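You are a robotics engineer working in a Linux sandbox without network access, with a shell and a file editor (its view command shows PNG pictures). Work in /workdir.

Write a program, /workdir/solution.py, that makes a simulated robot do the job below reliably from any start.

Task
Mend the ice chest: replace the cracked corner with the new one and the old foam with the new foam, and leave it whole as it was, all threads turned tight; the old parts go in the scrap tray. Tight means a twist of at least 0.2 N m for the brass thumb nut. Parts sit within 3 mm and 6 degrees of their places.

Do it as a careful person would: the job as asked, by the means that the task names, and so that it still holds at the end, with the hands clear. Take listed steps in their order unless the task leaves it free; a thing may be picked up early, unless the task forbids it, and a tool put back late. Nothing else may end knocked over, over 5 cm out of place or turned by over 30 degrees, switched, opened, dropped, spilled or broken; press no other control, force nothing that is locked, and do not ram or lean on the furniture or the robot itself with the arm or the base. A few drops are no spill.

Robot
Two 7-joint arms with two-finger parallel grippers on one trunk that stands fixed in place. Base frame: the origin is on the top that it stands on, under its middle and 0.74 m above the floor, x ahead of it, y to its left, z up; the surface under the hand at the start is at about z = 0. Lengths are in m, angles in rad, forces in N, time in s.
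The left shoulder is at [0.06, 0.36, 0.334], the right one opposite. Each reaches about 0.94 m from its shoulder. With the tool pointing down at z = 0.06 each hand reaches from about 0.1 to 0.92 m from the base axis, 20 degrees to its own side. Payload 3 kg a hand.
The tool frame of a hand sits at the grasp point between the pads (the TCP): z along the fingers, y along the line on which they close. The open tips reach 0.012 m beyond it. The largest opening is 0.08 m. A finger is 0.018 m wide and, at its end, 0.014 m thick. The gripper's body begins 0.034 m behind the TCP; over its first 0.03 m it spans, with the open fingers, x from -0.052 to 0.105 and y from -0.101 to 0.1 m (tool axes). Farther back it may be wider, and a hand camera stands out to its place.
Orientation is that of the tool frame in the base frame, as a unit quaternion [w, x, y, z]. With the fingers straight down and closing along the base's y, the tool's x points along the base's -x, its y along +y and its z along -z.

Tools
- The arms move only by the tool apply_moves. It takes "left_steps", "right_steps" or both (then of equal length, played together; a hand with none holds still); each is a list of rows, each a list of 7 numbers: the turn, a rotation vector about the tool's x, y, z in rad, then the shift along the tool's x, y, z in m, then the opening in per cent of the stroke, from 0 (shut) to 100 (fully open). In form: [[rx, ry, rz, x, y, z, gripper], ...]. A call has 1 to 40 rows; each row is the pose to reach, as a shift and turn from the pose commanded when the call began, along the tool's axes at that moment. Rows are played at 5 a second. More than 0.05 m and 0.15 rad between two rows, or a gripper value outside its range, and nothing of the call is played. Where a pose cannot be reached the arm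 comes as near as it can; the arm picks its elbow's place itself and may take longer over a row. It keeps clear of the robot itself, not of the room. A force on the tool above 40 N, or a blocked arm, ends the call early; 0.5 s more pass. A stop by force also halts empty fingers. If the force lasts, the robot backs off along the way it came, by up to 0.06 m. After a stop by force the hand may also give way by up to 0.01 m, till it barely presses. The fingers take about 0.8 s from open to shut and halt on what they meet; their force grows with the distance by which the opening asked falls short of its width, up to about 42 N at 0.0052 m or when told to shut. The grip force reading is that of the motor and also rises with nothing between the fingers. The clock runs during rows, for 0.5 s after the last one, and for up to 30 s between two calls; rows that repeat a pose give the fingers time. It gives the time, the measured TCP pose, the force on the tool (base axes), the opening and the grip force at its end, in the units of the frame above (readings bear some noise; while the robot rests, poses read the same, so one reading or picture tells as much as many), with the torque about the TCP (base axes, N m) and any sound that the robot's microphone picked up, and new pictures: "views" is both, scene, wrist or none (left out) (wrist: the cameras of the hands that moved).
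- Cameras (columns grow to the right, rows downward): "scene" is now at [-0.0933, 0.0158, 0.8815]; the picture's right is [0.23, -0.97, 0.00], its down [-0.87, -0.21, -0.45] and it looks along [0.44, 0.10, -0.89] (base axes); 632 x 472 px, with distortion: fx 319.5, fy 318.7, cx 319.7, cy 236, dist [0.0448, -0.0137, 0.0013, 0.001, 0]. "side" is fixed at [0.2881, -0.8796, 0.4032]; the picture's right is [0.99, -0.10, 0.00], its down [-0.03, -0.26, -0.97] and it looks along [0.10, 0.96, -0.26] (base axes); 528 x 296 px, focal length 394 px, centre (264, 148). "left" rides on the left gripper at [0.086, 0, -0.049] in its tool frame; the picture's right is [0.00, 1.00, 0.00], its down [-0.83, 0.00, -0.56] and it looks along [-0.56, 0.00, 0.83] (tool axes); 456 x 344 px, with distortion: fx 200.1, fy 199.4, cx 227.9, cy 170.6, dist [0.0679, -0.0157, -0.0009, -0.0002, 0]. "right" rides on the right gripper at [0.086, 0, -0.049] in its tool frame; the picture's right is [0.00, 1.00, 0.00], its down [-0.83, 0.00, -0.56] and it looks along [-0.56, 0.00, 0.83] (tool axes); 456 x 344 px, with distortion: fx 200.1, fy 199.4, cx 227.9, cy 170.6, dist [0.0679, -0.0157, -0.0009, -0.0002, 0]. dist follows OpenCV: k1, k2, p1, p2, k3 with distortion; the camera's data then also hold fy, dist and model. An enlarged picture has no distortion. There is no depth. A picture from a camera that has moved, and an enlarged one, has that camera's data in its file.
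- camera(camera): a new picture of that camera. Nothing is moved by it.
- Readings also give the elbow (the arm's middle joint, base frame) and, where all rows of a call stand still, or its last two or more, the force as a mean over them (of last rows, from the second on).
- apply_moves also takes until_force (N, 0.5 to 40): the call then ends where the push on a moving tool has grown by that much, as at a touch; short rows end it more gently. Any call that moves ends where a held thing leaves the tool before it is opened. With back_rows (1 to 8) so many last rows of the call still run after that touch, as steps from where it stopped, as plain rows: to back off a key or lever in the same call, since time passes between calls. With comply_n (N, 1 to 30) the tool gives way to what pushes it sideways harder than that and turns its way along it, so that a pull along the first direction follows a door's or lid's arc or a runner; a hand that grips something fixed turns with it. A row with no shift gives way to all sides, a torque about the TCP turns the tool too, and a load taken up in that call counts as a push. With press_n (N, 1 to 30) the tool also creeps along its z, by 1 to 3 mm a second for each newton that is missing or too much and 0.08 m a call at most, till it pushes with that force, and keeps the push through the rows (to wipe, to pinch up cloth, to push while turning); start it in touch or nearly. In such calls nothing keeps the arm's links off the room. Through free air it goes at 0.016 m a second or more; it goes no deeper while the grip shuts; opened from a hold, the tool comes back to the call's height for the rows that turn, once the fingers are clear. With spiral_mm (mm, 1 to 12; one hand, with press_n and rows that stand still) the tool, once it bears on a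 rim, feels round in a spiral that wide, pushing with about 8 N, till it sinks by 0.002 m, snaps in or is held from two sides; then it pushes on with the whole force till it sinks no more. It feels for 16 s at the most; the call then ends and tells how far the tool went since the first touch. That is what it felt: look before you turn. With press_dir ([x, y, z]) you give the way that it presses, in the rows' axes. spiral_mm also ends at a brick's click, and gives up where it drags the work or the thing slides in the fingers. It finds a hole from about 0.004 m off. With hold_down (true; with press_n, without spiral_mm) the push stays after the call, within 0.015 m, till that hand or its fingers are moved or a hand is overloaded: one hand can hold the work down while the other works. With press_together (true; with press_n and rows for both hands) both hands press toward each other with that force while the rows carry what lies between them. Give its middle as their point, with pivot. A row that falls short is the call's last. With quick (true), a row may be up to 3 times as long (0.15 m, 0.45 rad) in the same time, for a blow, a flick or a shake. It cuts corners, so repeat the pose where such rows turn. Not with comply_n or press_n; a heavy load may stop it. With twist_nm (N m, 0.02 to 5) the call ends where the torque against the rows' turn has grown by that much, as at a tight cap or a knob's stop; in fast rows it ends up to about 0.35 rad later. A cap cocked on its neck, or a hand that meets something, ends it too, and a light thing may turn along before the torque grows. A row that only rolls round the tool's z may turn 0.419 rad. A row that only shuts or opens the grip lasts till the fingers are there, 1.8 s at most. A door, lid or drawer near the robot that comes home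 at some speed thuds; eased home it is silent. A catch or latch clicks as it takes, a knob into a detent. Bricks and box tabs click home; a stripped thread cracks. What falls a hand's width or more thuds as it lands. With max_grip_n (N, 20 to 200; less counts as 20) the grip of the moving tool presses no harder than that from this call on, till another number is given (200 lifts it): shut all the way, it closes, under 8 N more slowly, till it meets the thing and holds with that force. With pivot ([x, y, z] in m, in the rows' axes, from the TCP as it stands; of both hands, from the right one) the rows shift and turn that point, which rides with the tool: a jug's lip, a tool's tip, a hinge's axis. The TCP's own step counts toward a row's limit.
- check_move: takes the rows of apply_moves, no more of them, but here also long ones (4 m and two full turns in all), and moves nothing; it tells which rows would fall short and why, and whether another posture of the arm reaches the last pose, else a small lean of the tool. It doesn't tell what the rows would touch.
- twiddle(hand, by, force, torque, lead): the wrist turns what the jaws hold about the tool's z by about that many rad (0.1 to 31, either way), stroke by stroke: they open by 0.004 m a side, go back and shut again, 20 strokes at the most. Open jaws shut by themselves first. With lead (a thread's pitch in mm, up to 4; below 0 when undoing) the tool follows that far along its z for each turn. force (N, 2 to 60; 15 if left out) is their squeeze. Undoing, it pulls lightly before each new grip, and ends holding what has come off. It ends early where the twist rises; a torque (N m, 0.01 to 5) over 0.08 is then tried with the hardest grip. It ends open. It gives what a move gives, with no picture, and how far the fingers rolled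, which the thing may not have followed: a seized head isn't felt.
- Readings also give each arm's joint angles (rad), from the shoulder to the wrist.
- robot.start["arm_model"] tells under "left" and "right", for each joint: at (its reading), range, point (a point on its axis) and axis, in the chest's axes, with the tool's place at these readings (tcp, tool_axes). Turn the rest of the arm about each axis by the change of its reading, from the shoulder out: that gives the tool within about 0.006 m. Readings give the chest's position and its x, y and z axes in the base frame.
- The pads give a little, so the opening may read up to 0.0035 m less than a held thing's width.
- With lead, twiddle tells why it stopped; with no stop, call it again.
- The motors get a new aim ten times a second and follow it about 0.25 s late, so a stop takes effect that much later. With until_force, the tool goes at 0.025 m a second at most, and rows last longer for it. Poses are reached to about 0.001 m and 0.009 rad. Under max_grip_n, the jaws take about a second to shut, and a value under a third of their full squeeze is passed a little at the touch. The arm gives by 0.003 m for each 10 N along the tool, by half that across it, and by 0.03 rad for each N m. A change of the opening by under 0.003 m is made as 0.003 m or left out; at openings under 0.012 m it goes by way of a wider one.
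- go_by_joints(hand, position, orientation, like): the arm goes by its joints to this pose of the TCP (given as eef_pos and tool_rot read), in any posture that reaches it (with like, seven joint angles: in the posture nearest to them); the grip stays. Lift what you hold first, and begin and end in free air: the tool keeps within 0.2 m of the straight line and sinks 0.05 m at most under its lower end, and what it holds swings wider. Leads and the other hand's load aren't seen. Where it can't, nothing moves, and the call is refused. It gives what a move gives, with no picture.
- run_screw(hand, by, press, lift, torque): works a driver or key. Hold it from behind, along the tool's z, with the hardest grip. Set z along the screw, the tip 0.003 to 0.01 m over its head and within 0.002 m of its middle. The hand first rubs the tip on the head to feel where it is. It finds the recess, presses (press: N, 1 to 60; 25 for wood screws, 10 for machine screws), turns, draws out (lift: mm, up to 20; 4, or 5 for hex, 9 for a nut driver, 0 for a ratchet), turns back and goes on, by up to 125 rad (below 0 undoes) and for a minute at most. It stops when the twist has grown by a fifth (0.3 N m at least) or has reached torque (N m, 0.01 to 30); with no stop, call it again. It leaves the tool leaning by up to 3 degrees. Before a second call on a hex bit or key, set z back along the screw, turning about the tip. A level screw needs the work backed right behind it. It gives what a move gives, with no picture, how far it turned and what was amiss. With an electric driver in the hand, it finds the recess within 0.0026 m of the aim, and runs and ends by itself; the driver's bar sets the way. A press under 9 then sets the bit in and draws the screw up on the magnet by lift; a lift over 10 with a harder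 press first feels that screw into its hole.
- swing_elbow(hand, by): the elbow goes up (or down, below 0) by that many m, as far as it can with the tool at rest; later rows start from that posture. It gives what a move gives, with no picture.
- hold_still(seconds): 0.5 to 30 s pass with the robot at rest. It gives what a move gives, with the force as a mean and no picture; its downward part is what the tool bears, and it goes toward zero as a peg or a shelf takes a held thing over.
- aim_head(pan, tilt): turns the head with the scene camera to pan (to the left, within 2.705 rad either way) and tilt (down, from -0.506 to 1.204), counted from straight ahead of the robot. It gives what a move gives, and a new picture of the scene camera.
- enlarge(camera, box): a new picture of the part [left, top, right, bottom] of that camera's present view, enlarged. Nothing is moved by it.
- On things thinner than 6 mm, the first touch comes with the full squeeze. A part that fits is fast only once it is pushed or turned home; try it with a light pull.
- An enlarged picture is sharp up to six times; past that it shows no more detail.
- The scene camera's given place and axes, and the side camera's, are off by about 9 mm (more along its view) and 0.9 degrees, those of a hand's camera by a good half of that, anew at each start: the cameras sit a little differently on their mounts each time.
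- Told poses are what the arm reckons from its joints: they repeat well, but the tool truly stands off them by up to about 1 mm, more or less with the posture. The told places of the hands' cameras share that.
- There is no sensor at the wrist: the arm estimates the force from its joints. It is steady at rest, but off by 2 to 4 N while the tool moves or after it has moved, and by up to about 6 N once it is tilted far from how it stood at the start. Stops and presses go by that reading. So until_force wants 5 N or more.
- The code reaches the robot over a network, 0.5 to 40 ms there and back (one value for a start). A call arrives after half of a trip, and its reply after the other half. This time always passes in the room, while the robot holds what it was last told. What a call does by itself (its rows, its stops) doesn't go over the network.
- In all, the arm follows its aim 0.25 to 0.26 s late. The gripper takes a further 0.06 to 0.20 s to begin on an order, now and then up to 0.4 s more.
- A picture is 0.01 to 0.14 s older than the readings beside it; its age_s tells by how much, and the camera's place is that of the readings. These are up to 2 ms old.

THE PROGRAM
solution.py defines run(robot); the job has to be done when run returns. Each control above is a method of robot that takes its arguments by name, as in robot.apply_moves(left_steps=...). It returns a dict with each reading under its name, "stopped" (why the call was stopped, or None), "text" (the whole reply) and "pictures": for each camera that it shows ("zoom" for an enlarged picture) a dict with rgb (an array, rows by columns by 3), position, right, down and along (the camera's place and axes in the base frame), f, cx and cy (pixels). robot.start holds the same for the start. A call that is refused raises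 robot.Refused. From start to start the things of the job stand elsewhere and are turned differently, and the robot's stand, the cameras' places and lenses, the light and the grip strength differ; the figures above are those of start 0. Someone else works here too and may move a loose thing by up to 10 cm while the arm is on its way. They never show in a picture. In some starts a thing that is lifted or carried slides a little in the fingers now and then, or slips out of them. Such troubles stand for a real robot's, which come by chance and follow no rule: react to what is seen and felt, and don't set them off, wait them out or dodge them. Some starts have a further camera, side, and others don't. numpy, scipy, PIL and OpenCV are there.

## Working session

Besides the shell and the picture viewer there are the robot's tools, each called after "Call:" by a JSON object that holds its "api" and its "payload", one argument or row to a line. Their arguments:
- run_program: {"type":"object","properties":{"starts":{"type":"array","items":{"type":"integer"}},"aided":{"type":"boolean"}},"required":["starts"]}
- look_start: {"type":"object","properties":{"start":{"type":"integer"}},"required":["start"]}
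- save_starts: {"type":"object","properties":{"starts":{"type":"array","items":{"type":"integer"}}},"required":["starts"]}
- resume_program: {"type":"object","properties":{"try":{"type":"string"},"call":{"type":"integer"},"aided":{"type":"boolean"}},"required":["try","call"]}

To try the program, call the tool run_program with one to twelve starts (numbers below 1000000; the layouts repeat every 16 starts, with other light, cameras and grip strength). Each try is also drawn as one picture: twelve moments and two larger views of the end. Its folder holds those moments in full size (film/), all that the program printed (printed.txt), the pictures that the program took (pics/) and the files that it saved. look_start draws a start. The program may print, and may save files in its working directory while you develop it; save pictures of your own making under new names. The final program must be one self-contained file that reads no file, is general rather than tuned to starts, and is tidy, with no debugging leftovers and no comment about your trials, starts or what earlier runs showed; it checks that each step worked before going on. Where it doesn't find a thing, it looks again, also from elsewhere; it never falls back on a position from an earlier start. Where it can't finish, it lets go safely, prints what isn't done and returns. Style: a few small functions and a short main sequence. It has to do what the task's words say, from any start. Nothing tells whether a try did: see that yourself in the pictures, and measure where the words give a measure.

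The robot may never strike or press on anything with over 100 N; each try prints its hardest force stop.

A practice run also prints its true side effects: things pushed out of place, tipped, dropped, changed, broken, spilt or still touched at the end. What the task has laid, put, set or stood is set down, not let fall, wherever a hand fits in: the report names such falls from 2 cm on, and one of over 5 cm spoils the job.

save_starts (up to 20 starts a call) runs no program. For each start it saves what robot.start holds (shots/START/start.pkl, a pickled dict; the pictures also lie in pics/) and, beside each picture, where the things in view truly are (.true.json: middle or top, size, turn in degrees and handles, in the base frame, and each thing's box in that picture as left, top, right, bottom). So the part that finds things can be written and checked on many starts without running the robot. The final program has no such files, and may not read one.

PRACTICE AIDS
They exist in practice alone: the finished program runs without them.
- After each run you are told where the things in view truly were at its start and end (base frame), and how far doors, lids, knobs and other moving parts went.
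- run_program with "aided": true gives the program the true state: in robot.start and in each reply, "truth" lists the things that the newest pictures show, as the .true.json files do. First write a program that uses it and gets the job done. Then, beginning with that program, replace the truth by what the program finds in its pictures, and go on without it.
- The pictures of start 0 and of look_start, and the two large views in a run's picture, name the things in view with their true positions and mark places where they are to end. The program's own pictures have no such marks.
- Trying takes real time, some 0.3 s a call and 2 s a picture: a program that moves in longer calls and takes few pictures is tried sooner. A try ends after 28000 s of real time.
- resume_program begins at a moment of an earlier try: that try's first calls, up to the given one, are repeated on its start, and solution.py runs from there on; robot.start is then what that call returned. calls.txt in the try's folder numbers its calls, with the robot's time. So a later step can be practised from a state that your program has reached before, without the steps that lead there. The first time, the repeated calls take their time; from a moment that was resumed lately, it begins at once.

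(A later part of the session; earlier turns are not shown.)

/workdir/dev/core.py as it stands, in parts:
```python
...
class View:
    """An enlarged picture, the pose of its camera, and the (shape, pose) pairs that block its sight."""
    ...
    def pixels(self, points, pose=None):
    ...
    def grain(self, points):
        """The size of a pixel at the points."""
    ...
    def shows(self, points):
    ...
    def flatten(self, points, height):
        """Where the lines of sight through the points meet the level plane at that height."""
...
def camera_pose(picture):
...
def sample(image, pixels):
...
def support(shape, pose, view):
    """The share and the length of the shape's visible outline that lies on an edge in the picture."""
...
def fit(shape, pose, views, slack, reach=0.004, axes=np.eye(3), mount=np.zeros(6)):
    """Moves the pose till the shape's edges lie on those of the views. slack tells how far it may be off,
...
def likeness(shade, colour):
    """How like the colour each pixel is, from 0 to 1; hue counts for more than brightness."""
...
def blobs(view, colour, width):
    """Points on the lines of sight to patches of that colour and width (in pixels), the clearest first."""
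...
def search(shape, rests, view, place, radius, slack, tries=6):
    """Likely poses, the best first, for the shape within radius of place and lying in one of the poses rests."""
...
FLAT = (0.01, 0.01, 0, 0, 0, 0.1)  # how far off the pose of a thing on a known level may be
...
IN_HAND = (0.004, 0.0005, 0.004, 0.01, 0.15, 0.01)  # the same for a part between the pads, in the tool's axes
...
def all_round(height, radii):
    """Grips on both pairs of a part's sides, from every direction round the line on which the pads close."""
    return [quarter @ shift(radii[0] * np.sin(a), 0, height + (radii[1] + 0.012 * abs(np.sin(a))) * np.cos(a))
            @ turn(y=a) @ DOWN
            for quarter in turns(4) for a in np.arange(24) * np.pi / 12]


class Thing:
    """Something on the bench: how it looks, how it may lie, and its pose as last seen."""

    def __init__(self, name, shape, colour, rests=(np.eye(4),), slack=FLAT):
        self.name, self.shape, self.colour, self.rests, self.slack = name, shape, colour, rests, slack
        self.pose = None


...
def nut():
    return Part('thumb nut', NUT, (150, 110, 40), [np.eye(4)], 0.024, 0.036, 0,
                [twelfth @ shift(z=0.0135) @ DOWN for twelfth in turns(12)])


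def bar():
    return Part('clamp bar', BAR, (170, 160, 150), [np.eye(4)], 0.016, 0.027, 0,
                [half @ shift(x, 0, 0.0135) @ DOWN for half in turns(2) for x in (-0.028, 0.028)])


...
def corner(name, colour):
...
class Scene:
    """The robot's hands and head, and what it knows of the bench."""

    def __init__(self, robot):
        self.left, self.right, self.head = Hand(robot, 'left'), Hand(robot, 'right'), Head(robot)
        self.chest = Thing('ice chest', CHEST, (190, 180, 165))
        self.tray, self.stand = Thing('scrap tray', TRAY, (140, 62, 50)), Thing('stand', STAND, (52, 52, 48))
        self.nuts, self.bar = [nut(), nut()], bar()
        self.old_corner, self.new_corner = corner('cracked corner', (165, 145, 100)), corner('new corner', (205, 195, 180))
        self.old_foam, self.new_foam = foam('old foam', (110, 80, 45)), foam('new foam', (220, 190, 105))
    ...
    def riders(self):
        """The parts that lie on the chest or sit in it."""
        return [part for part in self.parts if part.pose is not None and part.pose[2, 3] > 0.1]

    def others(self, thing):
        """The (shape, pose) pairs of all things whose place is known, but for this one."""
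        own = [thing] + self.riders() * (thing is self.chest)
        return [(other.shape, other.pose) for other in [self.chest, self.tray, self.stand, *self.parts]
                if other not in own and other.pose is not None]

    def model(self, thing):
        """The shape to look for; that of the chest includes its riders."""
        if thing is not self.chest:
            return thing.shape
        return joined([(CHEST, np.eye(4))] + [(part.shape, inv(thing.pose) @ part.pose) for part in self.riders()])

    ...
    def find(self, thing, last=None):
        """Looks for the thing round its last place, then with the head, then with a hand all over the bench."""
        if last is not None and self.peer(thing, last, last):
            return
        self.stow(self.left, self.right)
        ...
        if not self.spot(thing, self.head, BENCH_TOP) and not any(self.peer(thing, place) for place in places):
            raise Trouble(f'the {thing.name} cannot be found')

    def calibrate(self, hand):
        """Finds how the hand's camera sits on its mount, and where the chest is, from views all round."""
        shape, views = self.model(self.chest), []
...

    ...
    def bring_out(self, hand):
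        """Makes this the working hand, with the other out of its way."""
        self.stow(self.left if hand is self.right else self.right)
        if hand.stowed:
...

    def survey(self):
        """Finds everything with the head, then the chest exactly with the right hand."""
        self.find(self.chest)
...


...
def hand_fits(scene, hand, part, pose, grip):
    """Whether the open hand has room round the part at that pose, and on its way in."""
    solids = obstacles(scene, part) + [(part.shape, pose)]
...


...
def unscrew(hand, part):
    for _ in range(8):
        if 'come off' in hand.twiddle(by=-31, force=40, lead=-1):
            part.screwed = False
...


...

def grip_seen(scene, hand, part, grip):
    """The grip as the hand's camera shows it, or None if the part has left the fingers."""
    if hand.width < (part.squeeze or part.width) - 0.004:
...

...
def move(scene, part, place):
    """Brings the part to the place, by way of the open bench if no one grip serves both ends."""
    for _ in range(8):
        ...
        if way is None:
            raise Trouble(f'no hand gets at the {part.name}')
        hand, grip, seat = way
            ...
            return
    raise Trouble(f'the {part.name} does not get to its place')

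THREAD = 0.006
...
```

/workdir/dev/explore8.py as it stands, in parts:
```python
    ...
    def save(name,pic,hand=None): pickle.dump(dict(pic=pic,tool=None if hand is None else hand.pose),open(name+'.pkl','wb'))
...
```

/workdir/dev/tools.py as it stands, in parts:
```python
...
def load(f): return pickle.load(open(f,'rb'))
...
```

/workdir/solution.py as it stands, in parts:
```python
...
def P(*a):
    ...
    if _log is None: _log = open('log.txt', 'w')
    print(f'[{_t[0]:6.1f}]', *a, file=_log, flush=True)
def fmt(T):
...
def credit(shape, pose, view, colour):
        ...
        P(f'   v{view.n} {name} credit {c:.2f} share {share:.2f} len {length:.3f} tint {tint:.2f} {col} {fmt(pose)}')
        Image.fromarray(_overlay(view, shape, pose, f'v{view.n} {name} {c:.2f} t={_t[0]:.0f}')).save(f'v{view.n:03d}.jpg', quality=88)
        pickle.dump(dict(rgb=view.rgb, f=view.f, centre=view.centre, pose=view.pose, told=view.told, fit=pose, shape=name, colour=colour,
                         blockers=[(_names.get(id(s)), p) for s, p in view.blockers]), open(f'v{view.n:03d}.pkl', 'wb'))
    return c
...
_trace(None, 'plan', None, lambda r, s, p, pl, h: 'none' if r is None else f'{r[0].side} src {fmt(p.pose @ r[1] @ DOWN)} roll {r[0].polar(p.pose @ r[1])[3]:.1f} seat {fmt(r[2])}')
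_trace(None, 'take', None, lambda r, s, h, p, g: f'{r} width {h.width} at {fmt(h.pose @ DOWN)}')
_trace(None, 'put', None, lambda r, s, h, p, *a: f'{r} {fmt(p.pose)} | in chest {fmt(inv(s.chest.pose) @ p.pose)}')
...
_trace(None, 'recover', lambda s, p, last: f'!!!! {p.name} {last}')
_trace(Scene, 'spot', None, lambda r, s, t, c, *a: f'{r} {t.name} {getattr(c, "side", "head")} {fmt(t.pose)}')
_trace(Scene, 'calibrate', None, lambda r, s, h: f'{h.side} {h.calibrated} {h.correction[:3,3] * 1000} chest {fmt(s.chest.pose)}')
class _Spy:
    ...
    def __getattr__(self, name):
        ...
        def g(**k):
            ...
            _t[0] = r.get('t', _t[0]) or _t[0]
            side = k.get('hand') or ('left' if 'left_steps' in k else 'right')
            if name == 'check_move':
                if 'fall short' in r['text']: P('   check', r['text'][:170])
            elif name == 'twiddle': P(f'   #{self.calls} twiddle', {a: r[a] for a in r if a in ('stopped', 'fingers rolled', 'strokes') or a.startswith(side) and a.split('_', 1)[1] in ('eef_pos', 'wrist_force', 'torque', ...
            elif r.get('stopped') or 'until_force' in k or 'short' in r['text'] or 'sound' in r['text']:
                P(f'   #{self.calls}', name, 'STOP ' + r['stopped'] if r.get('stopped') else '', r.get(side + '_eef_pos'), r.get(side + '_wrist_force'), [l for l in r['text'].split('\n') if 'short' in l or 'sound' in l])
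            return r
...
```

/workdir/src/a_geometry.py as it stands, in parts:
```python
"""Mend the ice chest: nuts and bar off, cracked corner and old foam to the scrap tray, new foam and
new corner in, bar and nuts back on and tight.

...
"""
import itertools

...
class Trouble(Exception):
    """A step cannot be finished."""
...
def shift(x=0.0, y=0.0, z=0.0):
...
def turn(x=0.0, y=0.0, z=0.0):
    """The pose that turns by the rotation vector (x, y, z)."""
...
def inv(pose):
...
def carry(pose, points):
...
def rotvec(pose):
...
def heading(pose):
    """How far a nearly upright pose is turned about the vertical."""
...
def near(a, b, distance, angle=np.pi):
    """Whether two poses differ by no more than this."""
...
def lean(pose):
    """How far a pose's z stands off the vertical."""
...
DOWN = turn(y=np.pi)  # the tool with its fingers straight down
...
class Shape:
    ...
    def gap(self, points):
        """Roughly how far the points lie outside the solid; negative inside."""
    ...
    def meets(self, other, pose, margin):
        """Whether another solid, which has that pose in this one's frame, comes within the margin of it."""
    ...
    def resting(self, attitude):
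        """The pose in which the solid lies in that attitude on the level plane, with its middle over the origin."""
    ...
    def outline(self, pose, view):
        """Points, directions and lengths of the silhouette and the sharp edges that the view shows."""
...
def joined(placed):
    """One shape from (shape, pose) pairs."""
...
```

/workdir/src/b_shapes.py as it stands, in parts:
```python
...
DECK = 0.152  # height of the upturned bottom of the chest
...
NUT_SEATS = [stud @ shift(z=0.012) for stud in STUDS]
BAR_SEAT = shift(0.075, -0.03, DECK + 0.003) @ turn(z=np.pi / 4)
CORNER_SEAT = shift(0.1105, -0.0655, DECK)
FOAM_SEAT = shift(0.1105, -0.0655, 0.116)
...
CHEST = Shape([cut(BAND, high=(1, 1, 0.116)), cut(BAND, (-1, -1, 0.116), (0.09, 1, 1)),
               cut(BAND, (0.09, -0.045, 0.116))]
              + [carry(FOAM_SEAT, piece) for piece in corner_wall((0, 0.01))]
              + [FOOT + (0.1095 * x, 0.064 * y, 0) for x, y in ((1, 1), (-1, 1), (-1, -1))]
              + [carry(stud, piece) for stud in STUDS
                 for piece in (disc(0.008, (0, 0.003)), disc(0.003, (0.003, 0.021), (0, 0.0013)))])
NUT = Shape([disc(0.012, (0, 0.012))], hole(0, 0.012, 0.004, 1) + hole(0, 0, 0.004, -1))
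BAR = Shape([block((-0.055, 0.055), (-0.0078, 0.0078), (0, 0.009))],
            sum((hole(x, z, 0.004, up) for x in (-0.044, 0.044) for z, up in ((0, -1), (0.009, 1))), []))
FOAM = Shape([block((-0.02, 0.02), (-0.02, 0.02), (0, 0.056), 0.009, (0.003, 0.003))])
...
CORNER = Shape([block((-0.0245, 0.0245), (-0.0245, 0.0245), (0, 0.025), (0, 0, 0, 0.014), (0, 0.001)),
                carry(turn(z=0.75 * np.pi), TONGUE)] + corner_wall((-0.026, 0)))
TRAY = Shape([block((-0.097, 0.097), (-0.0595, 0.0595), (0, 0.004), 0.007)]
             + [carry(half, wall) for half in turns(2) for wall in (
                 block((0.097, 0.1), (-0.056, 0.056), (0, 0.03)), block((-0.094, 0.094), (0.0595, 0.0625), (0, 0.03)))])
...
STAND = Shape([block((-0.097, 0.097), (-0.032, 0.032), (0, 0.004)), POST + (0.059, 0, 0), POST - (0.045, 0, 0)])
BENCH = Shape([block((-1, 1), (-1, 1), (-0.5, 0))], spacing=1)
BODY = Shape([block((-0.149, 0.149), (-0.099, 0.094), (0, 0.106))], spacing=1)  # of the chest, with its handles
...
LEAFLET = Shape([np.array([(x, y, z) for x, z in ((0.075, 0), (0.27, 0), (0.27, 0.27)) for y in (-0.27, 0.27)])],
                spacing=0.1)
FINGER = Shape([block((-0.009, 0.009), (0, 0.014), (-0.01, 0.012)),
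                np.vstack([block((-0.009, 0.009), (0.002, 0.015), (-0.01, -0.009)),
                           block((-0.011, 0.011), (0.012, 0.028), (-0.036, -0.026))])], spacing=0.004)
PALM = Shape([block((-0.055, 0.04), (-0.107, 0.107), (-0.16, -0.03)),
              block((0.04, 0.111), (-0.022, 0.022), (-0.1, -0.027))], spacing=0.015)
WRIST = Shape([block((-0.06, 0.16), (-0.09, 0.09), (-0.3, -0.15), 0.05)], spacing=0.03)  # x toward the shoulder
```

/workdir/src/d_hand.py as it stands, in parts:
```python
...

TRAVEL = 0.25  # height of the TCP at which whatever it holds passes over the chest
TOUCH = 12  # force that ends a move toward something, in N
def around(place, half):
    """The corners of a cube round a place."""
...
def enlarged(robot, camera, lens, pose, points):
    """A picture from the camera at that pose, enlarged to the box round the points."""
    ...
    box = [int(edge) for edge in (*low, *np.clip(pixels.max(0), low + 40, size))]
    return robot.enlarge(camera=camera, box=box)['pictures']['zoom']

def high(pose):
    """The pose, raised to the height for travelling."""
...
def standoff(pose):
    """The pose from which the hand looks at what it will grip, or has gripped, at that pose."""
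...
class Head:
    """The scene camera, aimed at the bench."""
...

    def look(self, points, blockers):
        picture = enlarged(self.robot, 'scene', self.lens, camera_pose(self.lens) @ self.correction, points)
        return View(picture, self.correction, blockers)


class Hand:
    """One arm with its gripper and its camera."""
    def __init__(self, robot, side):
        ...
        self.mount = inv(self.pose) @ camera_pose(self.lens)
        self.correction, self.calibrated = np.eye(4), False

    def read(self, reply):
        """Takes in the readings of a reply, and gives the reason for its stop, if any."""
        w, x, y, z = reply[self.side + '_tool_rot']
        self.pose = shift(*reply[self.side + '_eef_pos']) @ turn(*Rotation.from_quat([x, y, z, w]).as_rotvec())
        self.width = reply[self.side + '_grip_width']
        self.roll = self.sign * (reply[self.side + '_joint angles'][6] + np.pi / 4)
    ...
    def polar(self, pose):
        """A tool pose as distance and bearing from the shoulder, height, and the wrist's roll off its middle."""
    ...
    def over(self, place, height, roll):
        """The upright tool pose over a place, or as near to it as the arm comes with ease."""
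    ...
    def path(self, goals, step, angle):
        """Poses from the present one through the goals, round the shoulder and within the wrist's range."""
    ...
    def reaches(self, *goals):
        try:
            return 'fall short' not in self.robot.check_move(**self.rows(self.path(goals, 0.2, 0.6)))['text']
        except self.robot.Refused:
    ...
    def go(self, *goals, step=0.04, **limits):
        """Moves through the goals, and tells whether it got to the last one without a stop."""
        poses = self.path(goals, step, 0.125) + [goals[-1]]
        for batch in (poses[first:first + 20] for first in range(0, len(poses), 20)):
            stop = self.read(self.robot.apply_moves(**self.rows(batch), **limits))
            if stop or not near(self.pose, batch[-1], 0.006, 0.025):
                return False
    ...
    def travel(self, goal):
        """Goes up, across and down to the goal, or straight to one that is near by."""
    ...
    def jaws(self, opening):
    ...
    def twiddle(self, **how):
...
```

```bash
cd /workdir && sed -i 's/self.path(goals, step, 0.125)/self.path(goals, step, 0.11)/; s/near(self.pose, batch\[-1\], 0.006, 0.025)/near(self.pose, batch[-1], 0.006, 0.035)/' src/d_hand.py && python - <<'EOF'
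def sub(f, a, b):
    s=open(f).read(); assert s.count(a)==1,(f,a,s.count(a)); open(f,'w').write(s.replace(a,b))
D='src/d_hand.py'
sub(D,'''        self.correction, self.calibrated = np.eye(4), False

    def read''','''        self.correction, self.calibrated = np.eye(4), False
        self.load = []  # the shape of what it holds, with its pose in the tool frame

    def read''')
sub(D,'''    def look(self, points, blockers):
        picture = enlarged(self.robot, self.side, self.lens, self.pose @ self.mount, points)
        self.pose = camera_pose(picture) @ inv(self.mount)
        fingers = [(FINGER, self.pose @ half @ shift(y=self.width / 2)) for half in turns(2)]
        return View(picture, self.correction, blockers + fingers)
''','''    def let_go(self, opening):
        """Opens the fingers and draws back to where the camera sees what they held."""
        self.jaws(opening)
        self.load = []
        self.go(self.pose @ shift(z=-0.03), standoff(self.pose))

    def fingers(self, opening):
        return [(FINGER, half @ shift(y=opening / 2)) for half in turns(2)] + self.load

    def clears(self, pose, opening, solids, margin=0.0):
        """Whether the hand at that pose, with its load, keeps that far from the (shape, pose) pairs."""
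        x, y, _ = carry(inv(pose), [*self.shoulder, pose[2, 3]])
        limbs = self.fingers(opening) + [(PALM, np.eye(4)), (WRIST, turn(z=np.arctan2(y, x)))]
        return not any(limb.meets(shape, inv(pose @ offset) @ where, margin)
                       for shape, where in solids for limb, offset in limbs)

    def look(self, points, blockers):
        picture = enlarged(self.robot, self.side, self.lens, self.pose @ self.mount, points)
        self.pose = camera_pose(picture) @ inv(self.mount)
        own = [(shape, self.pose @ offset) for shape, offset in self.fingers(self.width)]
        return View(picture, self.correction, blockers + own)
''')
sub(D,"TRAVEL = 0.25  # height of the TCP at which whatever it holds passes over the chest","TRAVEL = 0.25  # height of the TCP at which the hand passes over everything")
EOF
cat > src/e_job.py <<'EOF'
# ---------------------------------------------------------------- things

class Thing:
    """Something on the bench: how it looks, how it may lie, and its pose as last seen."""

    sure, slacks = 0.55, [FLAT]  # the credit from which a match counts, and how it is fitted

    def __init__(self, name, shape, colour):
        self.name, self.shape, self.colour = name, shape, colour
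        self.rests, self.perches, self.pose = [np.eye(4)], [], None

    @property
    def middle(self):
        return carry(self.pose, self.shape.middle)


class Part(Thing):
    """A thing that is carried. Its jaws are the openings round it, on it, and asked for to hold it;
    its perches are the poses, in the chest's frame, at which the chest catches it."""

    sure, slacks = 0.66, [FLAT, ASKEW]

    def __init__(self, name, shape, colour, jaws, grips, perches, attitudes=()):
        super().__init__(name, shape, colour)
        (self.opening, self.width, self.squeeze), self.grips, self.perches = jaws, grips, perches
        self.rests = [shape.resting(attitude) for attitude in (np.eye(4), *attitudes)]


def all_round(height, radii):
    """Grips on both pairs of a part's sides, from every direction round the line on which the pads close."""
    return [quarter @ shift(radii[0] * np.sin(a), 0, height + (radii[1] + 0.012 * abs(np.sin(a))) * np.cos(a))
            @ turn(y=a) @ DOWN for quarter in turns(4) for a in np.arange(24) * np.pi / 12]


def make_nut():
    grips = [twelfth @ shift(z=0.0145) @ DOWN for twelfth in turns(12)]
    perches = [seat @ shift(z=z) for seat in NUT_SEATS for z in (THREAD, 0)]
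    return Part('thumb nut', NUT, (150, 110, 40), (0.036, 0.024, 0), grips, perches)


def make_bar():
    grips = [half @ shift(x, 0, 0.0135) @ DOWN for half in turns(2) for x in (-0.028, 0.028)]
    return Part('clamp bar', BAR, (170, 160, 150), (0.027, 0.016, 0), grips, [BAR_SEAT])


def make_foam(name, colour):
    grips = all_round(0.028, (0.013, 0.0212))
    return Part(name, FOAM, colour, (0.056, 0.033, 0.033), grips, [FOAM_SEAT], [turn(x=np.pi / 2)])


def make_corner(name, colour):
    attitudes = [turn(-0.267, -0.267), turn(x=np.pi / 2), turn(y=np.pi / 2), turn(x=np.pi)]
    part = Part(name, CORNER, colour, (0.063, 0.049, 0), all_round(0.0125, (0.017, 0.0065)), [CORNER_SEAT], attitudes)
    part.rests.append(shift(z=0.013) @ part.rests[0])  # on a post of the stand
    return part


class Place:
    """Where a part is to go: its seats in the frame of a base, the offsets by which it gets to one of them,
    and how near it has to end, along the base's axes and in angle."""

    def __init__(self, base, seats, entry=((0, 0, 0.025),), slop=0.0025, angle=0.09):
        self.base, self.seats, self.entry, self.slop, self.angle = base, seats, entry, slop, angle

    @property
    def frame(self):
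        return np.eye(4) if self.base is None else self.base.pose

    def holds(self, part):
        pose = inv(self.frame) @ part.pose
        return any((abs(carry(pose, part.shape.middle) - carry(seat, part.shape.middle)) < self.slop).all()
                   and near(pose, seat, 1, self.angle) for seat in self.seats)


# ---------------------------------------------------------------- finding

BENCH_TOP = np.array([(x, y, 0) for x in (0.0, 0.62) for y in (-0.5, 0.55)])


class Scene:
    """The robot's hands and head, and what it knows of the bench."""

    def __init__(self, robot):
        self.left, self.right, self.head = Hand(robot, 'left'), Hand(robot, 'right'), Head(robot)
        self.hand = self.right  # the one at work
        self.chest = Thing('ice chest', CHEST, (190, 180, 165))
        self.tray, self.stand = Thing('scrap tray', TRAY, (140, 62, 50)), Thing('stand', STAND, (52, 52, 48))
        self.nuts, self.bar = [make_nut(), make_nut()], make_bar()
        self.old_corner = make_corner('cracked corner', (165, 145, 100))
        self.new_corner = make_corner('new corner', (205, 195, 180))
        self.old_foam, self.new_foam = make_foam('old foam', (110, 80, 45)), make_foam('new foam', (220, 190, 105))
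        self.parts = [*self.nuts, self.bar, self.old_corner, self.old_foam, self.new_foam, self.new_corner]
        self.chest.pose = np.eye(4)
        for part, seat in zip(self.parts, [*NUT_SEATS, BAR_SEAT, CORNER_SEAT, FOAM_SEAT]):
            part.pose = seat
        self.furniture = []

    def riders(self):
        """The parts that lie on the chest or sit in it."""
        return [part for part in self.parts if part.pose is not None and part.pose[2, 3] > 0.1]

    def others(self, thing):
        """The (shape, pose) pairs of all things whose place is known, but for this one."""
        own = [thing] + self.riders() * (thing is self.chest)
        return [(other.shape, other.pose) for other in [self.chest, self.tray, self.stand, *self.parts]
                if other not in own and other.pose is not None] + [(BODY, self.chest.pose)] * (thing is not self.chest)

    def level(self, point):
        """The height of the surface on which a part would lie under that point."""
        for shape, pose, height in ((BODY, self.chest.pose, DECK), (TRAY, self.tray.pose, 0.004)):
            if pose is not None and shape.gap(carry(inv(pose), [[point[0], point[1], 0.002]]))[0] < 0:
                return height
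        return 0.0

    def model(self, thing):
        """The shape to look for; that of the chest includes its riders."""
        if thing is not self.chest:
            return thing.shape
        return joined([(CHEST, np.eye(4))] + [(part.shape, inv(thing.pose) @ part.pose) for part in self.riders()])

    def note(self, thing, pose):
        for part in self.riders() * (thing is self.chest):
            part.pose = pose @ inv(thing.pose) @ part.pose
        thing.pose = pose

    def match(self, thing, guesses, view):
        """Notes the pose near one of the guesses at which the view shows the thing, and tells whether it does."""
        shape, best = self.model(thing), (thing.sure, None)
        twins = [pose for kind, pose in self.others(thing) if kind is shape]
        for guess, (rank, slack) in itertools.product(guesses, enumerate(thing.slacks)):
            pose = fit(shape, guess, [view], slack, 0.006)
            merit = credit(shape, pose, view, thing.colour) - 0.07 * rank
            if merit > best[0] and not any(near(pose, twin, 0.015) for twin in twins):
                best = merit, pose
        if best[1] is not None:
            self.note(thing, best[1])
        return best[1] is not None

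    def confirm(self, thing, camera, pose):
        """Looks whether the thing is at about that pose."""
        region = around(carry(pose, thing.shape.middle), thing.shape.size.max() / 2 + 0.012)
        return self.match(thing, [pose], camera.look(region, self.others(thing)))

    def leads(self, thing, camera, hint):
        """Places worth a close look, with their level and radius: the hint, and where the thing's colour shows."""
        region, size = BENCH_TOP if hint is None else around(hint, 0.25), thing.shape.size
        if hint is not None:
            yield hint, hint[2], 0.11
        wide = camera.look(region, self.others(thing))
        for ray in blobs(wide, thing.colour, np.median(size) / wide.grain(region.mean(0)))[:8]:
            level = self.level(wide.flatten(ray, DECK)) if isinstance(thing, Part) else 0.0
            place = wide.flatten(ray, level + 0.7 * size[2])
            if (abs(place - BENCH_TOP.mean(0)) < np.ptp(BENCH_TOP, axis=0) / 2 + 0.03)[:2].all():
                yield place, level, 0.02 + size.max() / 6

    def spot(self, thing, camera, hint=None):
        """Searches for the thing with a camera, from where that is."""
        if any(self.confirm(thing, camera, self.chest.pose @ perch) for perch in thing.perches):
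            return True
        for place, level, radius in self.leads(thing, camera, hint):
            view = camera.look(around(place, radius + thing.shape.size.max() / 2), self.others(thing))
            rests = [shift(z=level) @ yaw @ rest for rest in thing.rests for yaw in turns(48)]
            if self.match(thing, search(self.model(thing), rests, view, place, radius)[:2], view):
                return True
        return False

    def peer(self, place):
        """Takes the working hand's camera over a place, on the side away from the chest, if it can."""
        hand = self.bring_out(self.hand)
        poses = [hand.over(place, 0.33, roll) for roll in (0, -1.2, 1.2, -2.4, 2.4)]
        poses.sort(key=lambda pose: -np.linalg.norm((pose @ hand.mount - self.chest.pose)[:2, 3]))
        pose = next((pose for pose in poses if hand.reaches(high(hand.pose), pose)), None)
        return pose is not None and hand.travel(pose)

    def outlooks(self, last):
        """Cameras and hints for a search: round the last place, then with the head, then all over the bench."""
        places = [np.array([x, y, 0]) for x in (0.14, 0.33, 0.52) for y in (-0.3, -0.1, 0.1, 0.3, 0.48)]
        if last is not None:
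            places.sort(key=lambda place: np.linalg.norm(place - last))
            yield self.hand, last
            yield from ((self.hand, place) for place in [last] + places[:3] if self.peer(place))
        self.stow(self.left, self.right)
        yield self.head, None
        yield from ((self.hand, place) for place in places if self.peer(place))

    def find(self, thing, last=None):
        """Searches for a thing; a part that was lost over the chest may have moved with it."""
        if last is not None:
            last = np.array([last[0], last[1], self.level(last) if isinstance(thing, Part) else 0])
        if isinstance(thing, Part):
            thing.pose, before = None, self.chest.pose
            if last is not None and last[2] == DECK:
                self.sight(self.chest)
                last = carry(self.chest.pose @ inv(before), last)
        if not any(self.spot(thing, camera, hint) for camera, hint in self.outlooks(last)):
            raise Trouble(f'the {thing.name} cannot be found')

    def sight(self, thing):
        """Brings a thing's pose up to date, and tells whether the working hand saw it where it should be."""
        if self.confirm(thing, self.hand, thing.pose):
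            return True
        self.find(thing, thing.middle)
        return False

    def calibrate(self, hand):
        """Finds how the hand's camera sits on its mount, and where the chest is, from views all round."""
        shape, views = self.model(self.chest), []
        for roll, ahead, aside, height in ((-1.8, 0, 0, 0.34), (-1.8, 0, 0.05, TRAVEL), (0, 0, -0.06, TRAVEL),
                                           (1.8, 0.04, 0, TRAVEL)):
            middle = (self.chest.pose @ BAR_SEAT)[:3, 3]
            pose = hand.over(carry(hand.over(middle, height, roll), (ahead, aside, 0)), height, roll)
            if hand.reaches(high(hand.pose), pose) and hand.travel(pose):
                views.append(hand.look(around(middle, 0.07 if views else 0.12), self.others(self.chest)))
                if len(views) == 1:
                    rests = [turn(z=heading(self.chest.pose) + yaw) for yaw in (-0.06, 0, 0.06)]
                    self.note(self.chest, search(shape, rests, views[0], self.chest.pose[:3, 3], 0.11)[0])
        for reach in (0.012, 0.003) * (len(views) > 2):
            self.note(self.chest, fit(shape, self.chest.pose, views, FLAT, reach, mount=[0.005] * 3 + [0.01] * 3))
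        if len(views) > 2 and np.mean([support(shape, self.chest.pose, view)[0] for view in views]) > 0.65:
            hand.correction, hand.calibrated = inv(views[0].told) @ views[0].pose, True

    def stow(self, *hands):
        for hand in hands:
            if not hand.stowed:
                hand.swing(2.4 * hand.sign)

    def bring_out(self, hand):
        """Makes this the working hand, with the other out of its way."""
        self.stow(self.left if hand is self.right else self.right)
        if hand.stowed:
            hand.swing(-0.8 * hand.sign)
        self.hand = hand
        return hand

    def survey(self):
        """Finds everything with the head, then the chest exactly with the right hand."""
        loose = [self.tray, self.stand, self.new_foam, self.new_corner]
        for _ in range(3):
            self.find(self.chest)
            for thing in loose:
                self.spot(thing, self.head)
            rough = self.chest.pose
            self.calibrate(self.bring_out(self.right))
            if self.right.calibrated:
                break
        else:
            raise Trouble('the ice chest cannot be made out from near by')
        error, eye = shift(*(self.chest.pose - rough)[:3, 3]), camera_pose(self.head.lens)
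        if not near(error, np.eye(4), 0.035):
            error = np.eye(4)
        self.head.correction = inv(eye) @ error @ eye
        for thing in loose:
            if thing.pose is not None:
                thing.pose = error @ thing.pose
        for thing in loose:
            if thing.pose is None and thing is not self.stand:
                self.find(thing)
        self.furniture = [(BENCH, np.eye(4)), (LEAFLET, shift(*self.tray.pose[:2, 3]))]


# ---------------------------------------------------------------- planning

def hand_fits(scene, hand, part, pose, grip):
    """Whether the open hand has room round the part at that pose, and on its way in."""
    solids = scene.furniture + scene.others(part) + [(part.shape, pose)]
    return all(hand.clears(pose @ grip @ shift(z=back), part.opening, solids) for back in (0, -0.03))


def drawback(scene, part, goal):
    """What speaks against a goal for the part: a long way, a lean, and other parts that lie there."""
    crowded = any(part.shape.meets(shape, inv(goal) @ pose, 0.008)
                  for shape, pose in scene.others(part) if shape in (NUT, BAR, FOAM, CORNER))
    return np.linalg.norm((goal - part.pose)[:3, 3]) + 6 * lean(goal) + 20 * crowded


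def plan(scene, hand, part, place):
    """The easiest grip and seat by which the hand gets the part to the place, or None."""
    takes = [(hand.strain(part.pose @ grip), grip) for grip in part.grips]
    takes = [take for take in takes if take[0] < np.inf and hand_fits(scene, hand, part, part.pose, take[1])]
    goals = [(drawback(scene, part, place.frame @ seat), seat) for seat in place.seats * bool(takes)]
    ways = [(strain + 1.3 * hand.strain(place.frame @ seat @ grip) + cost, grip, seat)
            for strain, grip in takes for cost, seat in goals]
    refusals = collections.Counter()
    for cost, grip, seat in sorted(ways, key=lambda way: way[0]):
        if cost < np.inf and refusals[id(grip)] < 6 and hand_fits(scene, hand, part, place.frame @ seat, grip):
            scene.bring_out(hand)
            source, target = part.pose @ grip, place.frame @ seat @ grip
            there = [high(hand.pose), high(standoff(source)), source @ shift(z=-0.03), source, high(source)]
            if hand.reaches(*there, high(target), target):
                return grip, seat
            refusals[id(grip)] += 1 if hand.reaches(*there) else 6
    return None


def open_bench(scene, part):
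    """A place on the bench where the right hand has room to grip a part anew. It may be set down there in any
    attitude that is no less upright than its present one, and settles by itself."""
    spots = np.array([(x, y, 0.0) for x in np.arange(0.15, 0.56, 0.04) for y in np.arange(-0.2, 0.3, 0.04)])
    room = [shape.gap(carry(inv(pose), spots)) - 0.04 * (shape is BODY)
            for shape, pose in scene.furniture[1:] + scene.others(part)]
    reach = np.linalg.norm(spots[:, :2] - scene.right.shoulder, axis=1)
    room = np.min(room + [reach - 0.26, 0.7 - reach, spots[:, 0] - 0.1], axis=0).clip(None, 0.08)
    spots = sorted(spots[room > room.max() - 0.015], key=lambda spot: np.linalg.norm(spot - part.middle))
    tips = [turn(*axis * step * np.pi / 12) for axis in np.eye(3)[:2] for step in range(-11, 13)]
    rests = [part.shape.resting(tip) for tip in tips if lean(tip) < lean(part.pose) + 0.1]
    return Place(None, [shift(*spot) @ yaw @ rest for spot in spots[::len(spots) // 5 + 1]
                        for yaw in turns(8) for rest in rests])


def low_way(scene, hand, part, goal):
    """Tool poses that take the held part to the goal, each no higher than it has to be."""
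    solids = [(BENCH, shift(z=0.045))] + scene.furniture[1:] + scene.others(part)
    poses, heights = [hand.pose] + hand.path([goal], 0.02, 0.11), []
    for pose in poses:
        lifts = (shift(z=lift) @ pose for lift in np.arange(0, 0.3, 0.01))
        heights.append(next((up for up in lifts if hand.clears(up, hand.width, solids, 0.012)), high(pose))[2, 3])
    return [shift(z=max(heights[max(k - 1, 0):k + 2]) - pose[2, 3]) @ pose for k, pose in enumerate(poses)] + [goal]


# ---------------------------------------------------------------- handling

def reach_round(scene, hand, part, grip):
    """Brings the open fingers round the part. Fails, with the part's pose up to date, if it lies otherwise."""
    planned, hand.opening = part.pose, part.opening
    hand.travel(standoff(planned @ grip))
    scene.sight(part)
    if not near(part.pose, planned, 0.015, 0.15) or not hand_fits(scene, hand, part, part.pose, grip):
        return False
    target = part.pose @ grip
    if hand.travel(target @ shift(z=-0.03)) and hand.go(target, step=0.005, until_force=TOUCH):
        return True
    hand.go(hand.pose @ shift(z=-0.03))
    return False


def take(scene, hand, part, grip):
    """Grips the part, unscrews it if it is a nut on a stud, and tells whether it is held."""
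    if not reach_round(scene, hand, part, grip):
        return False
    hand.jaws(part.squeeze)
    held = abs(hand.width - part.width) < 0.004
    if held and part in scene.nuts and any(on_stud(scene, seat).holds(part) for seat in NUT_SEATS):
        held = any('come off' in hand.twiddle(by=-31, force=40, lead=-1) for _ in range(6))
    if held:
        part.pose, hand.load = None, [(part.shape, inv(grip))]
    else:
        hand.let_go(part.opening)
    return held


def grip_seen(scene, hand, part, grip):
    """The grip as the hand's camera shows it, or None if the part has left the fingers."""
    hand.load = []
    if hand.width < part.width - 0.004:
        return None
    size = part.shape.size
    view = hand.look(around(carry(hand.pose @ inv(grip), part.shape.middle), size.max() / 2 + 0.015), [])
    squash = np.diag([1, hand.width / size[1] if part.squeeze else 1, 1, 1])
    best = (part.sure, None)
    for slide, swing in itertools.product((0, 0.008), (0, -0.25, 0.25)):
        guess = hand.pose @ shift(z=slide) @ turn(y=swing) @ squash @ inv(grip)
        pose = fit(part.shape, guess, [view], IN_HAND, 0.006, hand.pose[:3, :3])
        best = max(best, (credit(part.shape, pose, view, part.colour), pose), key=lambda entry: entry[0])
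        if best[0] > 0.82:
            break
    if best[1] is None:
        return None
    hand.load = [(part.shape, inv(hand.pose) @ best[1] @ grip @ inv(squash) @ inv(grip))]
    return inv(hand.load[0][1])


def lower(hand, place, seat, grip):
    """Takes the held part in to its seat, and tells whether it got there before it met anything."""
    for offset in (*place.entry, (0, 0, -0.0005)):
        if not hand.go(place.frame @ shift(*offset) @ seat @ grip, step=0.005, until_force=TOUCH):
            break
    return near(hand.pose, place.frame @ seat @ grip, 0.003)


def put(scene, hand, part, grip, place, seat):
    """Carries the held part to a seat of the place, lets go, and notes where it then lies, wherever that is."""
    for _ in range(5):
        hover = place.frame @ shift(*place.entry[0]) @ seat @ grip
        arrived = hand.go(*low_way(scene, hand, part, hover))
        grip = grip_seen(scene, hand, part, grip)
        if grip is None:
            return scene.find(part, hand.pose[:3, 3])
        if arrived and (place.base is None or scene.sight(place.base)) and lower(hand, place, seat, grip):
            hand.let_go(part.opening)
            part.pose = place.frame @ seat
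            return scene.sight(part)
    raise Trouble(f'the {part.name} cannot be set down in its place')


def move(scene, part, place):
    """Brings the part to the place, by way of the open bench if no one grip serves both ends."""
    for _ in range(12):
        if place.holds(part):
            return
        ways = ((hand, stop, plan(scene, hand, part, stop)) for hand, stop in (
            (scene.right, place), (scene.right, open_bench(scene, part)), (scene.left, open_bench(scene, part))))
        hand, stop, way = next((way for way in ways if way[2]), (None, None, None))
        if way is None:
            raise Trouble(f'no hand gets at the {part.name}')
        if not hand.calibrated:
            scene.calibrate(hand)
        if take(scene, hand, part, way[0]):
            put(scene, hand, part, way[0], stop, way[1])
    raise Trouble(f'the {part.name} does not get to its place')


def on_stud(scene, seat):
    """The place of a nut that rests on a stud's tip or is screwed on to it."""
    seats = [seat @ shift(z=THREAD) @ yaw for yaw in turns(12)]
    return Place(scene.chest, seats, [(0, 0, 0.02), (0, 0, 0.005)], (0.004, 0.004, 0.009), 0.4)


def fasten(scene, nut, seat):
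    """Sets the nut on its stud and turns it till it is tight on the bar."""
    hand, place = scene.right, on_stud(scene, seat)
    for _ in range(8):
        move(scene, nut, place)
        way = plan(scene, hand, nut, place)
        if way and reach_round(scene, hand, nut, way[0]):
            stop = hand.twiddle(by=31, force=40, lead=1, torque=0.35)
            nut.pose = shift(z=(hand.pose @ inv(way[0]) - nut.pose)[2, 3]) @ nut.pose
            hand.let_go(nut.opening)
            scene.sight(scene.chest)
            scene.sight(nut)
            if stop and near(nut.pose, scene.chest.pose @ seat, 0.002):
                return
    raise Trouble(f'a {nut.name} does not get tight')


# ---------------------------------------------------------------- the job

def on_deck(scene, part, spots):
    """A place on the chest's upturned bottom where a part waits."""
    seats = [shift(x, y, DECK) @ yaw for x, y in spots
             for yaw in (turns(12) if part in scene.nuts else turns(4)[1::2])]
    return Place(scene.chest, seats, slop=0.01, angle=0.4)


def in_tray(scene, part):
    seats = [shift(x, 0, 0.004) @ yaw @ rest for x in (-0.05, 0.05) for yaw in turns(8) for rest in part.rests[:5]]
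    return Place(scene.tray, seats, [(0, 0, 0.04)], (0.051, 0.05, 0.02), np.pi)


def in_chest(scene, seats, drop, offset):
    """A place that a part enters from above, and for the first of the way (drop) outside the chest's corner."""
    entry = [(offset, -offset, drop[0]), (offset, -offset, drop[1]), (0, 0, drop[1])]
    return Place(scene.chest, seats, entry)


def steps(scene):
    """The job: for each step its words, and the function and the arguments that do it."""
    nuts, bar = scene.nuts, scene.bar
    nut_spots = [(0.005, -0.03), (0.005, 0.03)]
    return [('take the first nut off', move, nuts[0], on_deck(scene, nuts[0], nut_spots)),
            ('take the second nut off', move, nuts[1], on_deck(scene, nuts[1], nut_spots)),
            ('take the bar off', move, bar, on_deck(scene, bar, [(-0.045, 0)])),
            ('scrap the cracked corner', move, scene.old_corner, in_tray(scene, scene.old_corner)),
            ('scrap the old foam', move, scene.old_foam, in_tray(scene, scene.old_foam)),
            ('fit the new foam', move, scene.new_foam,
             in_chest(scene, [FOAM_SEAT @ quarter for quarter in turns(4)], (0.045, 0.013), 0.002)),
            ('fit the new corner', move, scene.new_corner, in_chest(scene, [CORNER_SEAT], (0.052, 0.023), 0.003)),
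            ('put the bar back', move, bar, in_chest(scene, [BAR_SEAT @ half for half in turns(2)], (0.03, 0.02), 0)),
            ('tighten the first nut', fasten, nuts[0], NUT_SEATS[0]),
            ('tighten the second nut', fasten, nuts[1], NUT_SEATS[1])]


def withdraw(scene):
    """Sets down what the working hand may still hold, and takes it clear of the bench."""
    hand = scene.hand
    if hand.load or hand.width > 0.005 and hand.opening < hand.width - 0.002:
        hand.go(shift(z=0.013 - hand.pose[2, 3]) @ hand.pose, step=0.005, until_force=TOUCH)
        hand.let_go(min(hand.width + 0.02, 0.08))
    scene.stow(hand)


def run(robot):
    scene = Scene(robot)
    todo = steps(scene)
    try:
        scene.survey()
        while todo:
            _, action, part, where = todo[0]
            action(scene, part, where)
            todo.pop(0)
    except (Trouble, robot.Refused) as trouble:
        print(f'Stopped: {trouble}. Not done:', '; '.join(step[0] for step in todo))
    withdraw(scene)
EOF
sed -i 's/^import itertools/import collections\nimport itertools/' src/a_geometry.py
sed -i 's/^BAR_SEAT = /THREAD = 0.006  # how far above its seat a nut leaves the thread\nBAR_SEAT = /' src/b_shapes.py
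cat > dev/debug.py <<'EOF'


# ================================================================ DEV ONLY
import pickle, time, traceback, os, base64
from PIL import Image
np.set_printoptions(precision=4, suppress=True, linewidth=200)
_log = None; _n = [0]; _t = [0.0]; _calls = [0]; _truth = {}; _step = [0]
def P(*a):
    global _log
    if _log is None: _log = open('log.txt', 'w')
    print(f'[{_t[0]:6.1f}]', *a, file=_log, flush=True)
def fmt(T):
    return 'None' if T is None else f"({T[0,3]*1000:.1f},{T[1,3]*1000:.1f},{T[2,3]*1000:.1f}) y{np.degrees(heading(T)):.1f} l{np.degrees(lean(T)):.1f}"
def _overlay(view, shape, pose, text):
    im = view.rgb.copy()
    for u, v in view.pixels(carry(pose, shape.outline(pose, view)[0])): cv2.circle(im, (int(round(u)), int(round(v))), 0, (255, 0, 0), -1)
    cv2.putText(im, text, (4, 14), 0, 0.45, (0, 255, 255), 1); return im
_names = {id(v): k for k, v in list(globals().items()) if isinstance(v, Shape)}
_credit = credit
def credit(shape, pose, view, colour):
    c = _credit(shape, pose, view, colour); share, length = support(shape, pose, view)
    if getattr(view, 'best', -1) < c - 0.005:
        if not hasattr(view, 'best'): _n[0] += 1; view.n = _n[0]
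        view.best = c; name = _names.get(id(shape), 'WHOLE'); tint = 0
        if length:
            px = sample(view.shade, view.pixels(carry(pose, 0.85 * shape.outline(pose, view)[0] + 0.15 * shape.middle))[None])
            tint = likeness(px, colour).mean()
        P(f'   v{view.n} {name} cr {c:.2f} sh {share:.2f} len {length:.3f} tint {tint:.2f} {fmt(pose)}')
        Image.fromarray(_overlay(view, shape, pose, f'v{view.n} {name} {c:.2f} t={_t[0]:.0f}')).save(f'v{view.n:03d}.jpg', quality=88)
        pickle.dump(dict(rgb=view.rgb, f=view.f, centre=view.centre, pose=view.pose, told=view.told, fit=pose, shape=name, colour=colour,
                         blockers=[(_names.get(id(s)), p) for s, p in view.blockers]), open(f'v{view.n:03d}.pkl', 'wb'))
    return c
def _trace(owner, name, before=None, after=None):
    f = getattr(owner, name) if owner else globals()[name]
    def g(*a, **k):
        if before: P(name, before(*a, **k))
        t0 = time.process_time(); r = f(*a, **k); dt = time.process_time() - t0
        if after: P(name, '->', after(r, *a, **k), f'cpu{dt:.0f}' * (dt > 4))
        return r
    if owner: setattr(owner, name, g)
    else: globals()[name] = g
def _things(s): return [s.chest, s.tray, s.stand, *s.parts]
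def _dump(s):
    st = dict(step=_step[0], poses=[t.pose for t in _things(s)], furniture=[p for _, p in s.furniture], hand=s.hand.side,
              head=(s.head.correction, {k: (v[:, :, :0] if k == 'rgb' else v) for k, v in s.head.lens.items()}),
              hands=[dict(shoulder=h.shoulder, opening=h.opening, mount=h.mount, correction=h.correction, calibrated=h.calibrated,
                          lens={k: (v[:, :, :0] if k == 'rgb' else v) for k, v in h.lens.items()}) for h in (s.left, s.right)])
    pickle.dump(st, open(f'state{_calls[0]:04d}.pkl', 'wb')); return f'@{_calls[0]}'
def _inchest(s, p): return 'None' if p.pose is None else fmt(p.pose) + (' | chest: ' + fmt(inv(s.chest.pose) @ p.pose)) * int(p.pose[2, 3] > 0.1)
_trace(None, 'move', lambda s, p, *a: f'==== {p.name} from {_inchest(s, p)}')
_trace(None, 'fasten', None, lambda r, s, p, *a: f'==== {_inchest(s, p)}')
_trace(None, 'plan', lambda s, h, p, pl: _dump(s), lambda r, s, h, p, pl: h.side + (' none' if r is None else f' src {fmt(p.pose @ r[0] @ DOWN)} roll {h.polar(p.pose @ r[0])[3]:.1f} dst {fmt(pl.frame @ r[1] @ r[0] @ DOWN)} seat {fmt(r[1])}'))
_trace(None, 'take', None, lambda r, s, h, p, g: f'{r} width {h.width} at {fmt(h.pose @ DOWN)}')
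_trace(None, 'low_way', None, lambda r, s, h, p, g: f'{len(r)} poses, top {max(x[2, 3] for x in r):.3f}')
_trace(None, 'lower', None, lambda r, h, pl, seat, g: f'{r} off {(inv(pl.frame) @ h.pose @ inv(g) - seat)[:3, 3] * 1000}')
_trace(None, 'put', None, lambda r, s, h, p, *a: f'{r} {_inchest(s, p)}')
_trace(None, 'grip_seen', None, lambda r, s, h, p, g: f'width {h.width} ' + ('GONE' if r is None else f'slid {np.round((carry(inv(r), p.shape.middle) - carry(inv(g), p.shape.middle)) * 1000, 1)} turn {np.round(np.degrees(rotvec(inv(r) @ g)), 1)}'))
_trace(Scene, 'find', lambda s, t, last=None: f'!!!! {t.name} {last}')
_trace(Scene, 'spot', None, lambda r, s, t, c, *a: f'{r} {t.name} {getattr(c, "side", "head")} {fmt(t.pose)}')
_trace(Scene, 'calibrate', None, lambda r, s, h: f'{h.side} {h.calibrated} {h.correction[:3,3] * 1000} {np.degrees(rotvec(h.correction))} chest {fmt(s.chest.pose)}')
class _Spy:
    def __init__(self, robot): self._r = robot
    def __getattr__(self, name):
        f = getattr(self._r, name)
        if not callable(f) or name == 'Refused': return f
        def g(**k):
            _calls[0] += 1
            try: r = f(**k)
            except self._r.Refused as e: P(f'   #{_calls[0]} REFUSED', name, str(e)[:200]); raise
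            _t[0] = r.get('t', _t[0]) or _t[0]
            side = k.get('hand') or ('left' if 'left_steps' in k else 'right')
            for x in r.get('truth') or []:
                key = (x['name'], *x.get('centre', ()), x.get('yaw'), x.get('tilt'))
                if key not in _truth: _truth[key] = 1; P('   truth', *key)
            odd = [l for l in r['text'].split('\n') if 'short' in l or 'sound' in l]
            if name == 'check_move':
                if 'fall short' in r['text']: P('   check', r['text'][:170])
            elif name == 'twiddle': P(f'   #{_calls[0]} twiddle {k["by"]}', r['stopped'], *[r.get(a) for a in ('fingers rolled', 'strokes')], *[r[f'{side}_{a}'] for a in ('eef_pos', 'torque', 'grip_width')], odd, {a: r[a] for a in r if not a.startswith(('left', 'right', 'chest', 'head')) and a not in ('text', 't', 'pictures', 'stopped', 'truth', 'fingers rolled', 'strokes')})
            elif r.get('stopped') or odd:
                P(f'   #{_calls[0]}', name, 'STOP ' + r['stopped'] if r.get('stopped') else '', r.get(side + '_eef_pos'), r.get(side + '_wrist_force'), odd)
            return r
        return g
_steps = steps
def steps(scene):
    def numbered(k, f):
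        def g(*a):
            _step[0] = k; return f(*a)
        return g
    return [(w, numbered(k, f), *a) for k, (w, f, *a) in enumerate(_steps(scene))][_state()['step'] if 'STATE' in globals() else 0:]
def _state(): return pickle.loads(base64.b64decode(STATE))
def _resume(robot):
    st = _state(); _calls[0] = FIRST_CALL
    def hand_init(self, robot, side):
        self.robot, self.side, self.sign, self.load = robot, side, 1 if side == 'left' else -1, []
        self.__dict__.update(st['hands'][side == 'right']); self.read(reading)
    def head_init(self, robot): self.robot = robot; self.correction, self.lens = st['head']
    def survey(s):
        for t, p in zip(_things(s), st['poses']): t.pose = p
        s.furniture = list(zip((BENCH, LEAFLET), st['furniture'])); s.hand = getattr(s, st['hand'])
    reading = robot.start if 'left_eef_pos' in robot.start else robot.hold_still(seconds=0.5)
    Hand.__init__, Head.__init__, Scene.survey = hand_init, head_init, survey
_run = run
def run(robot):
    robot = _Spy(robot)
    try:
        if 'STATE' in globals(): _resume(robot)
        (globals().get('dev_run') or _run)(robot)
    except Exception: P(traceback.format_exc()); print(traceback.format_exc()[-400:])
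    P('END')
EOF
cat > dev/resume.sh <<'EOF'
#!/bin/bash
# resume.sh RUN CALL [extra]: build solution.py that starts from the state saved at that call
cd /workdir
printf "STATE = '%s'\nFIRST_CALL = %d\n" "$(base64 -w0 runs/$1/state$(printf %04d $2).pkl)" $2 > /tmp/state.py
dev/mk.sh /tmp/state.py $3
EOF
cat > dev/lg.sh <<'EOF'
#!/bin/bash
# lg.sh RUN_START [from-time] [to-time]: the log without the routine lines (V=1 keeps the views, T=1 the truth)
awk -v a=${2:-0} -v b=${3:-1e9} '{if(/^\[/) t=substr($0,2,6)+0; if(t>=a&&t<=b) print}' /workdir/runs/$1/log.txt | grep -v -E "^.{8} plan @" | ( [ -n "$V" ] && cat || grep -v -E '^.{8} +v[0-9]+ ' ) | ( [ -n "$T" ] && cat || grep -v -E '^.{8} +truth ' ) | sed -E "s/stopped in row/row/; s/; the commanded pose[^[]*/ /; s/right_//g; s/ \(right hand\)//; s/the force on the tool changed by as much as was asked/FORCE/; s/'//g; s/ \[\]//; s/ \{\}//; s/  +/ /g" | cut -c1-${W:-170}
EOF
chmod +x dev/*.sh; dev/mk.sh; awk 'length>120' dev/core.py
```

```text
(no output)
```

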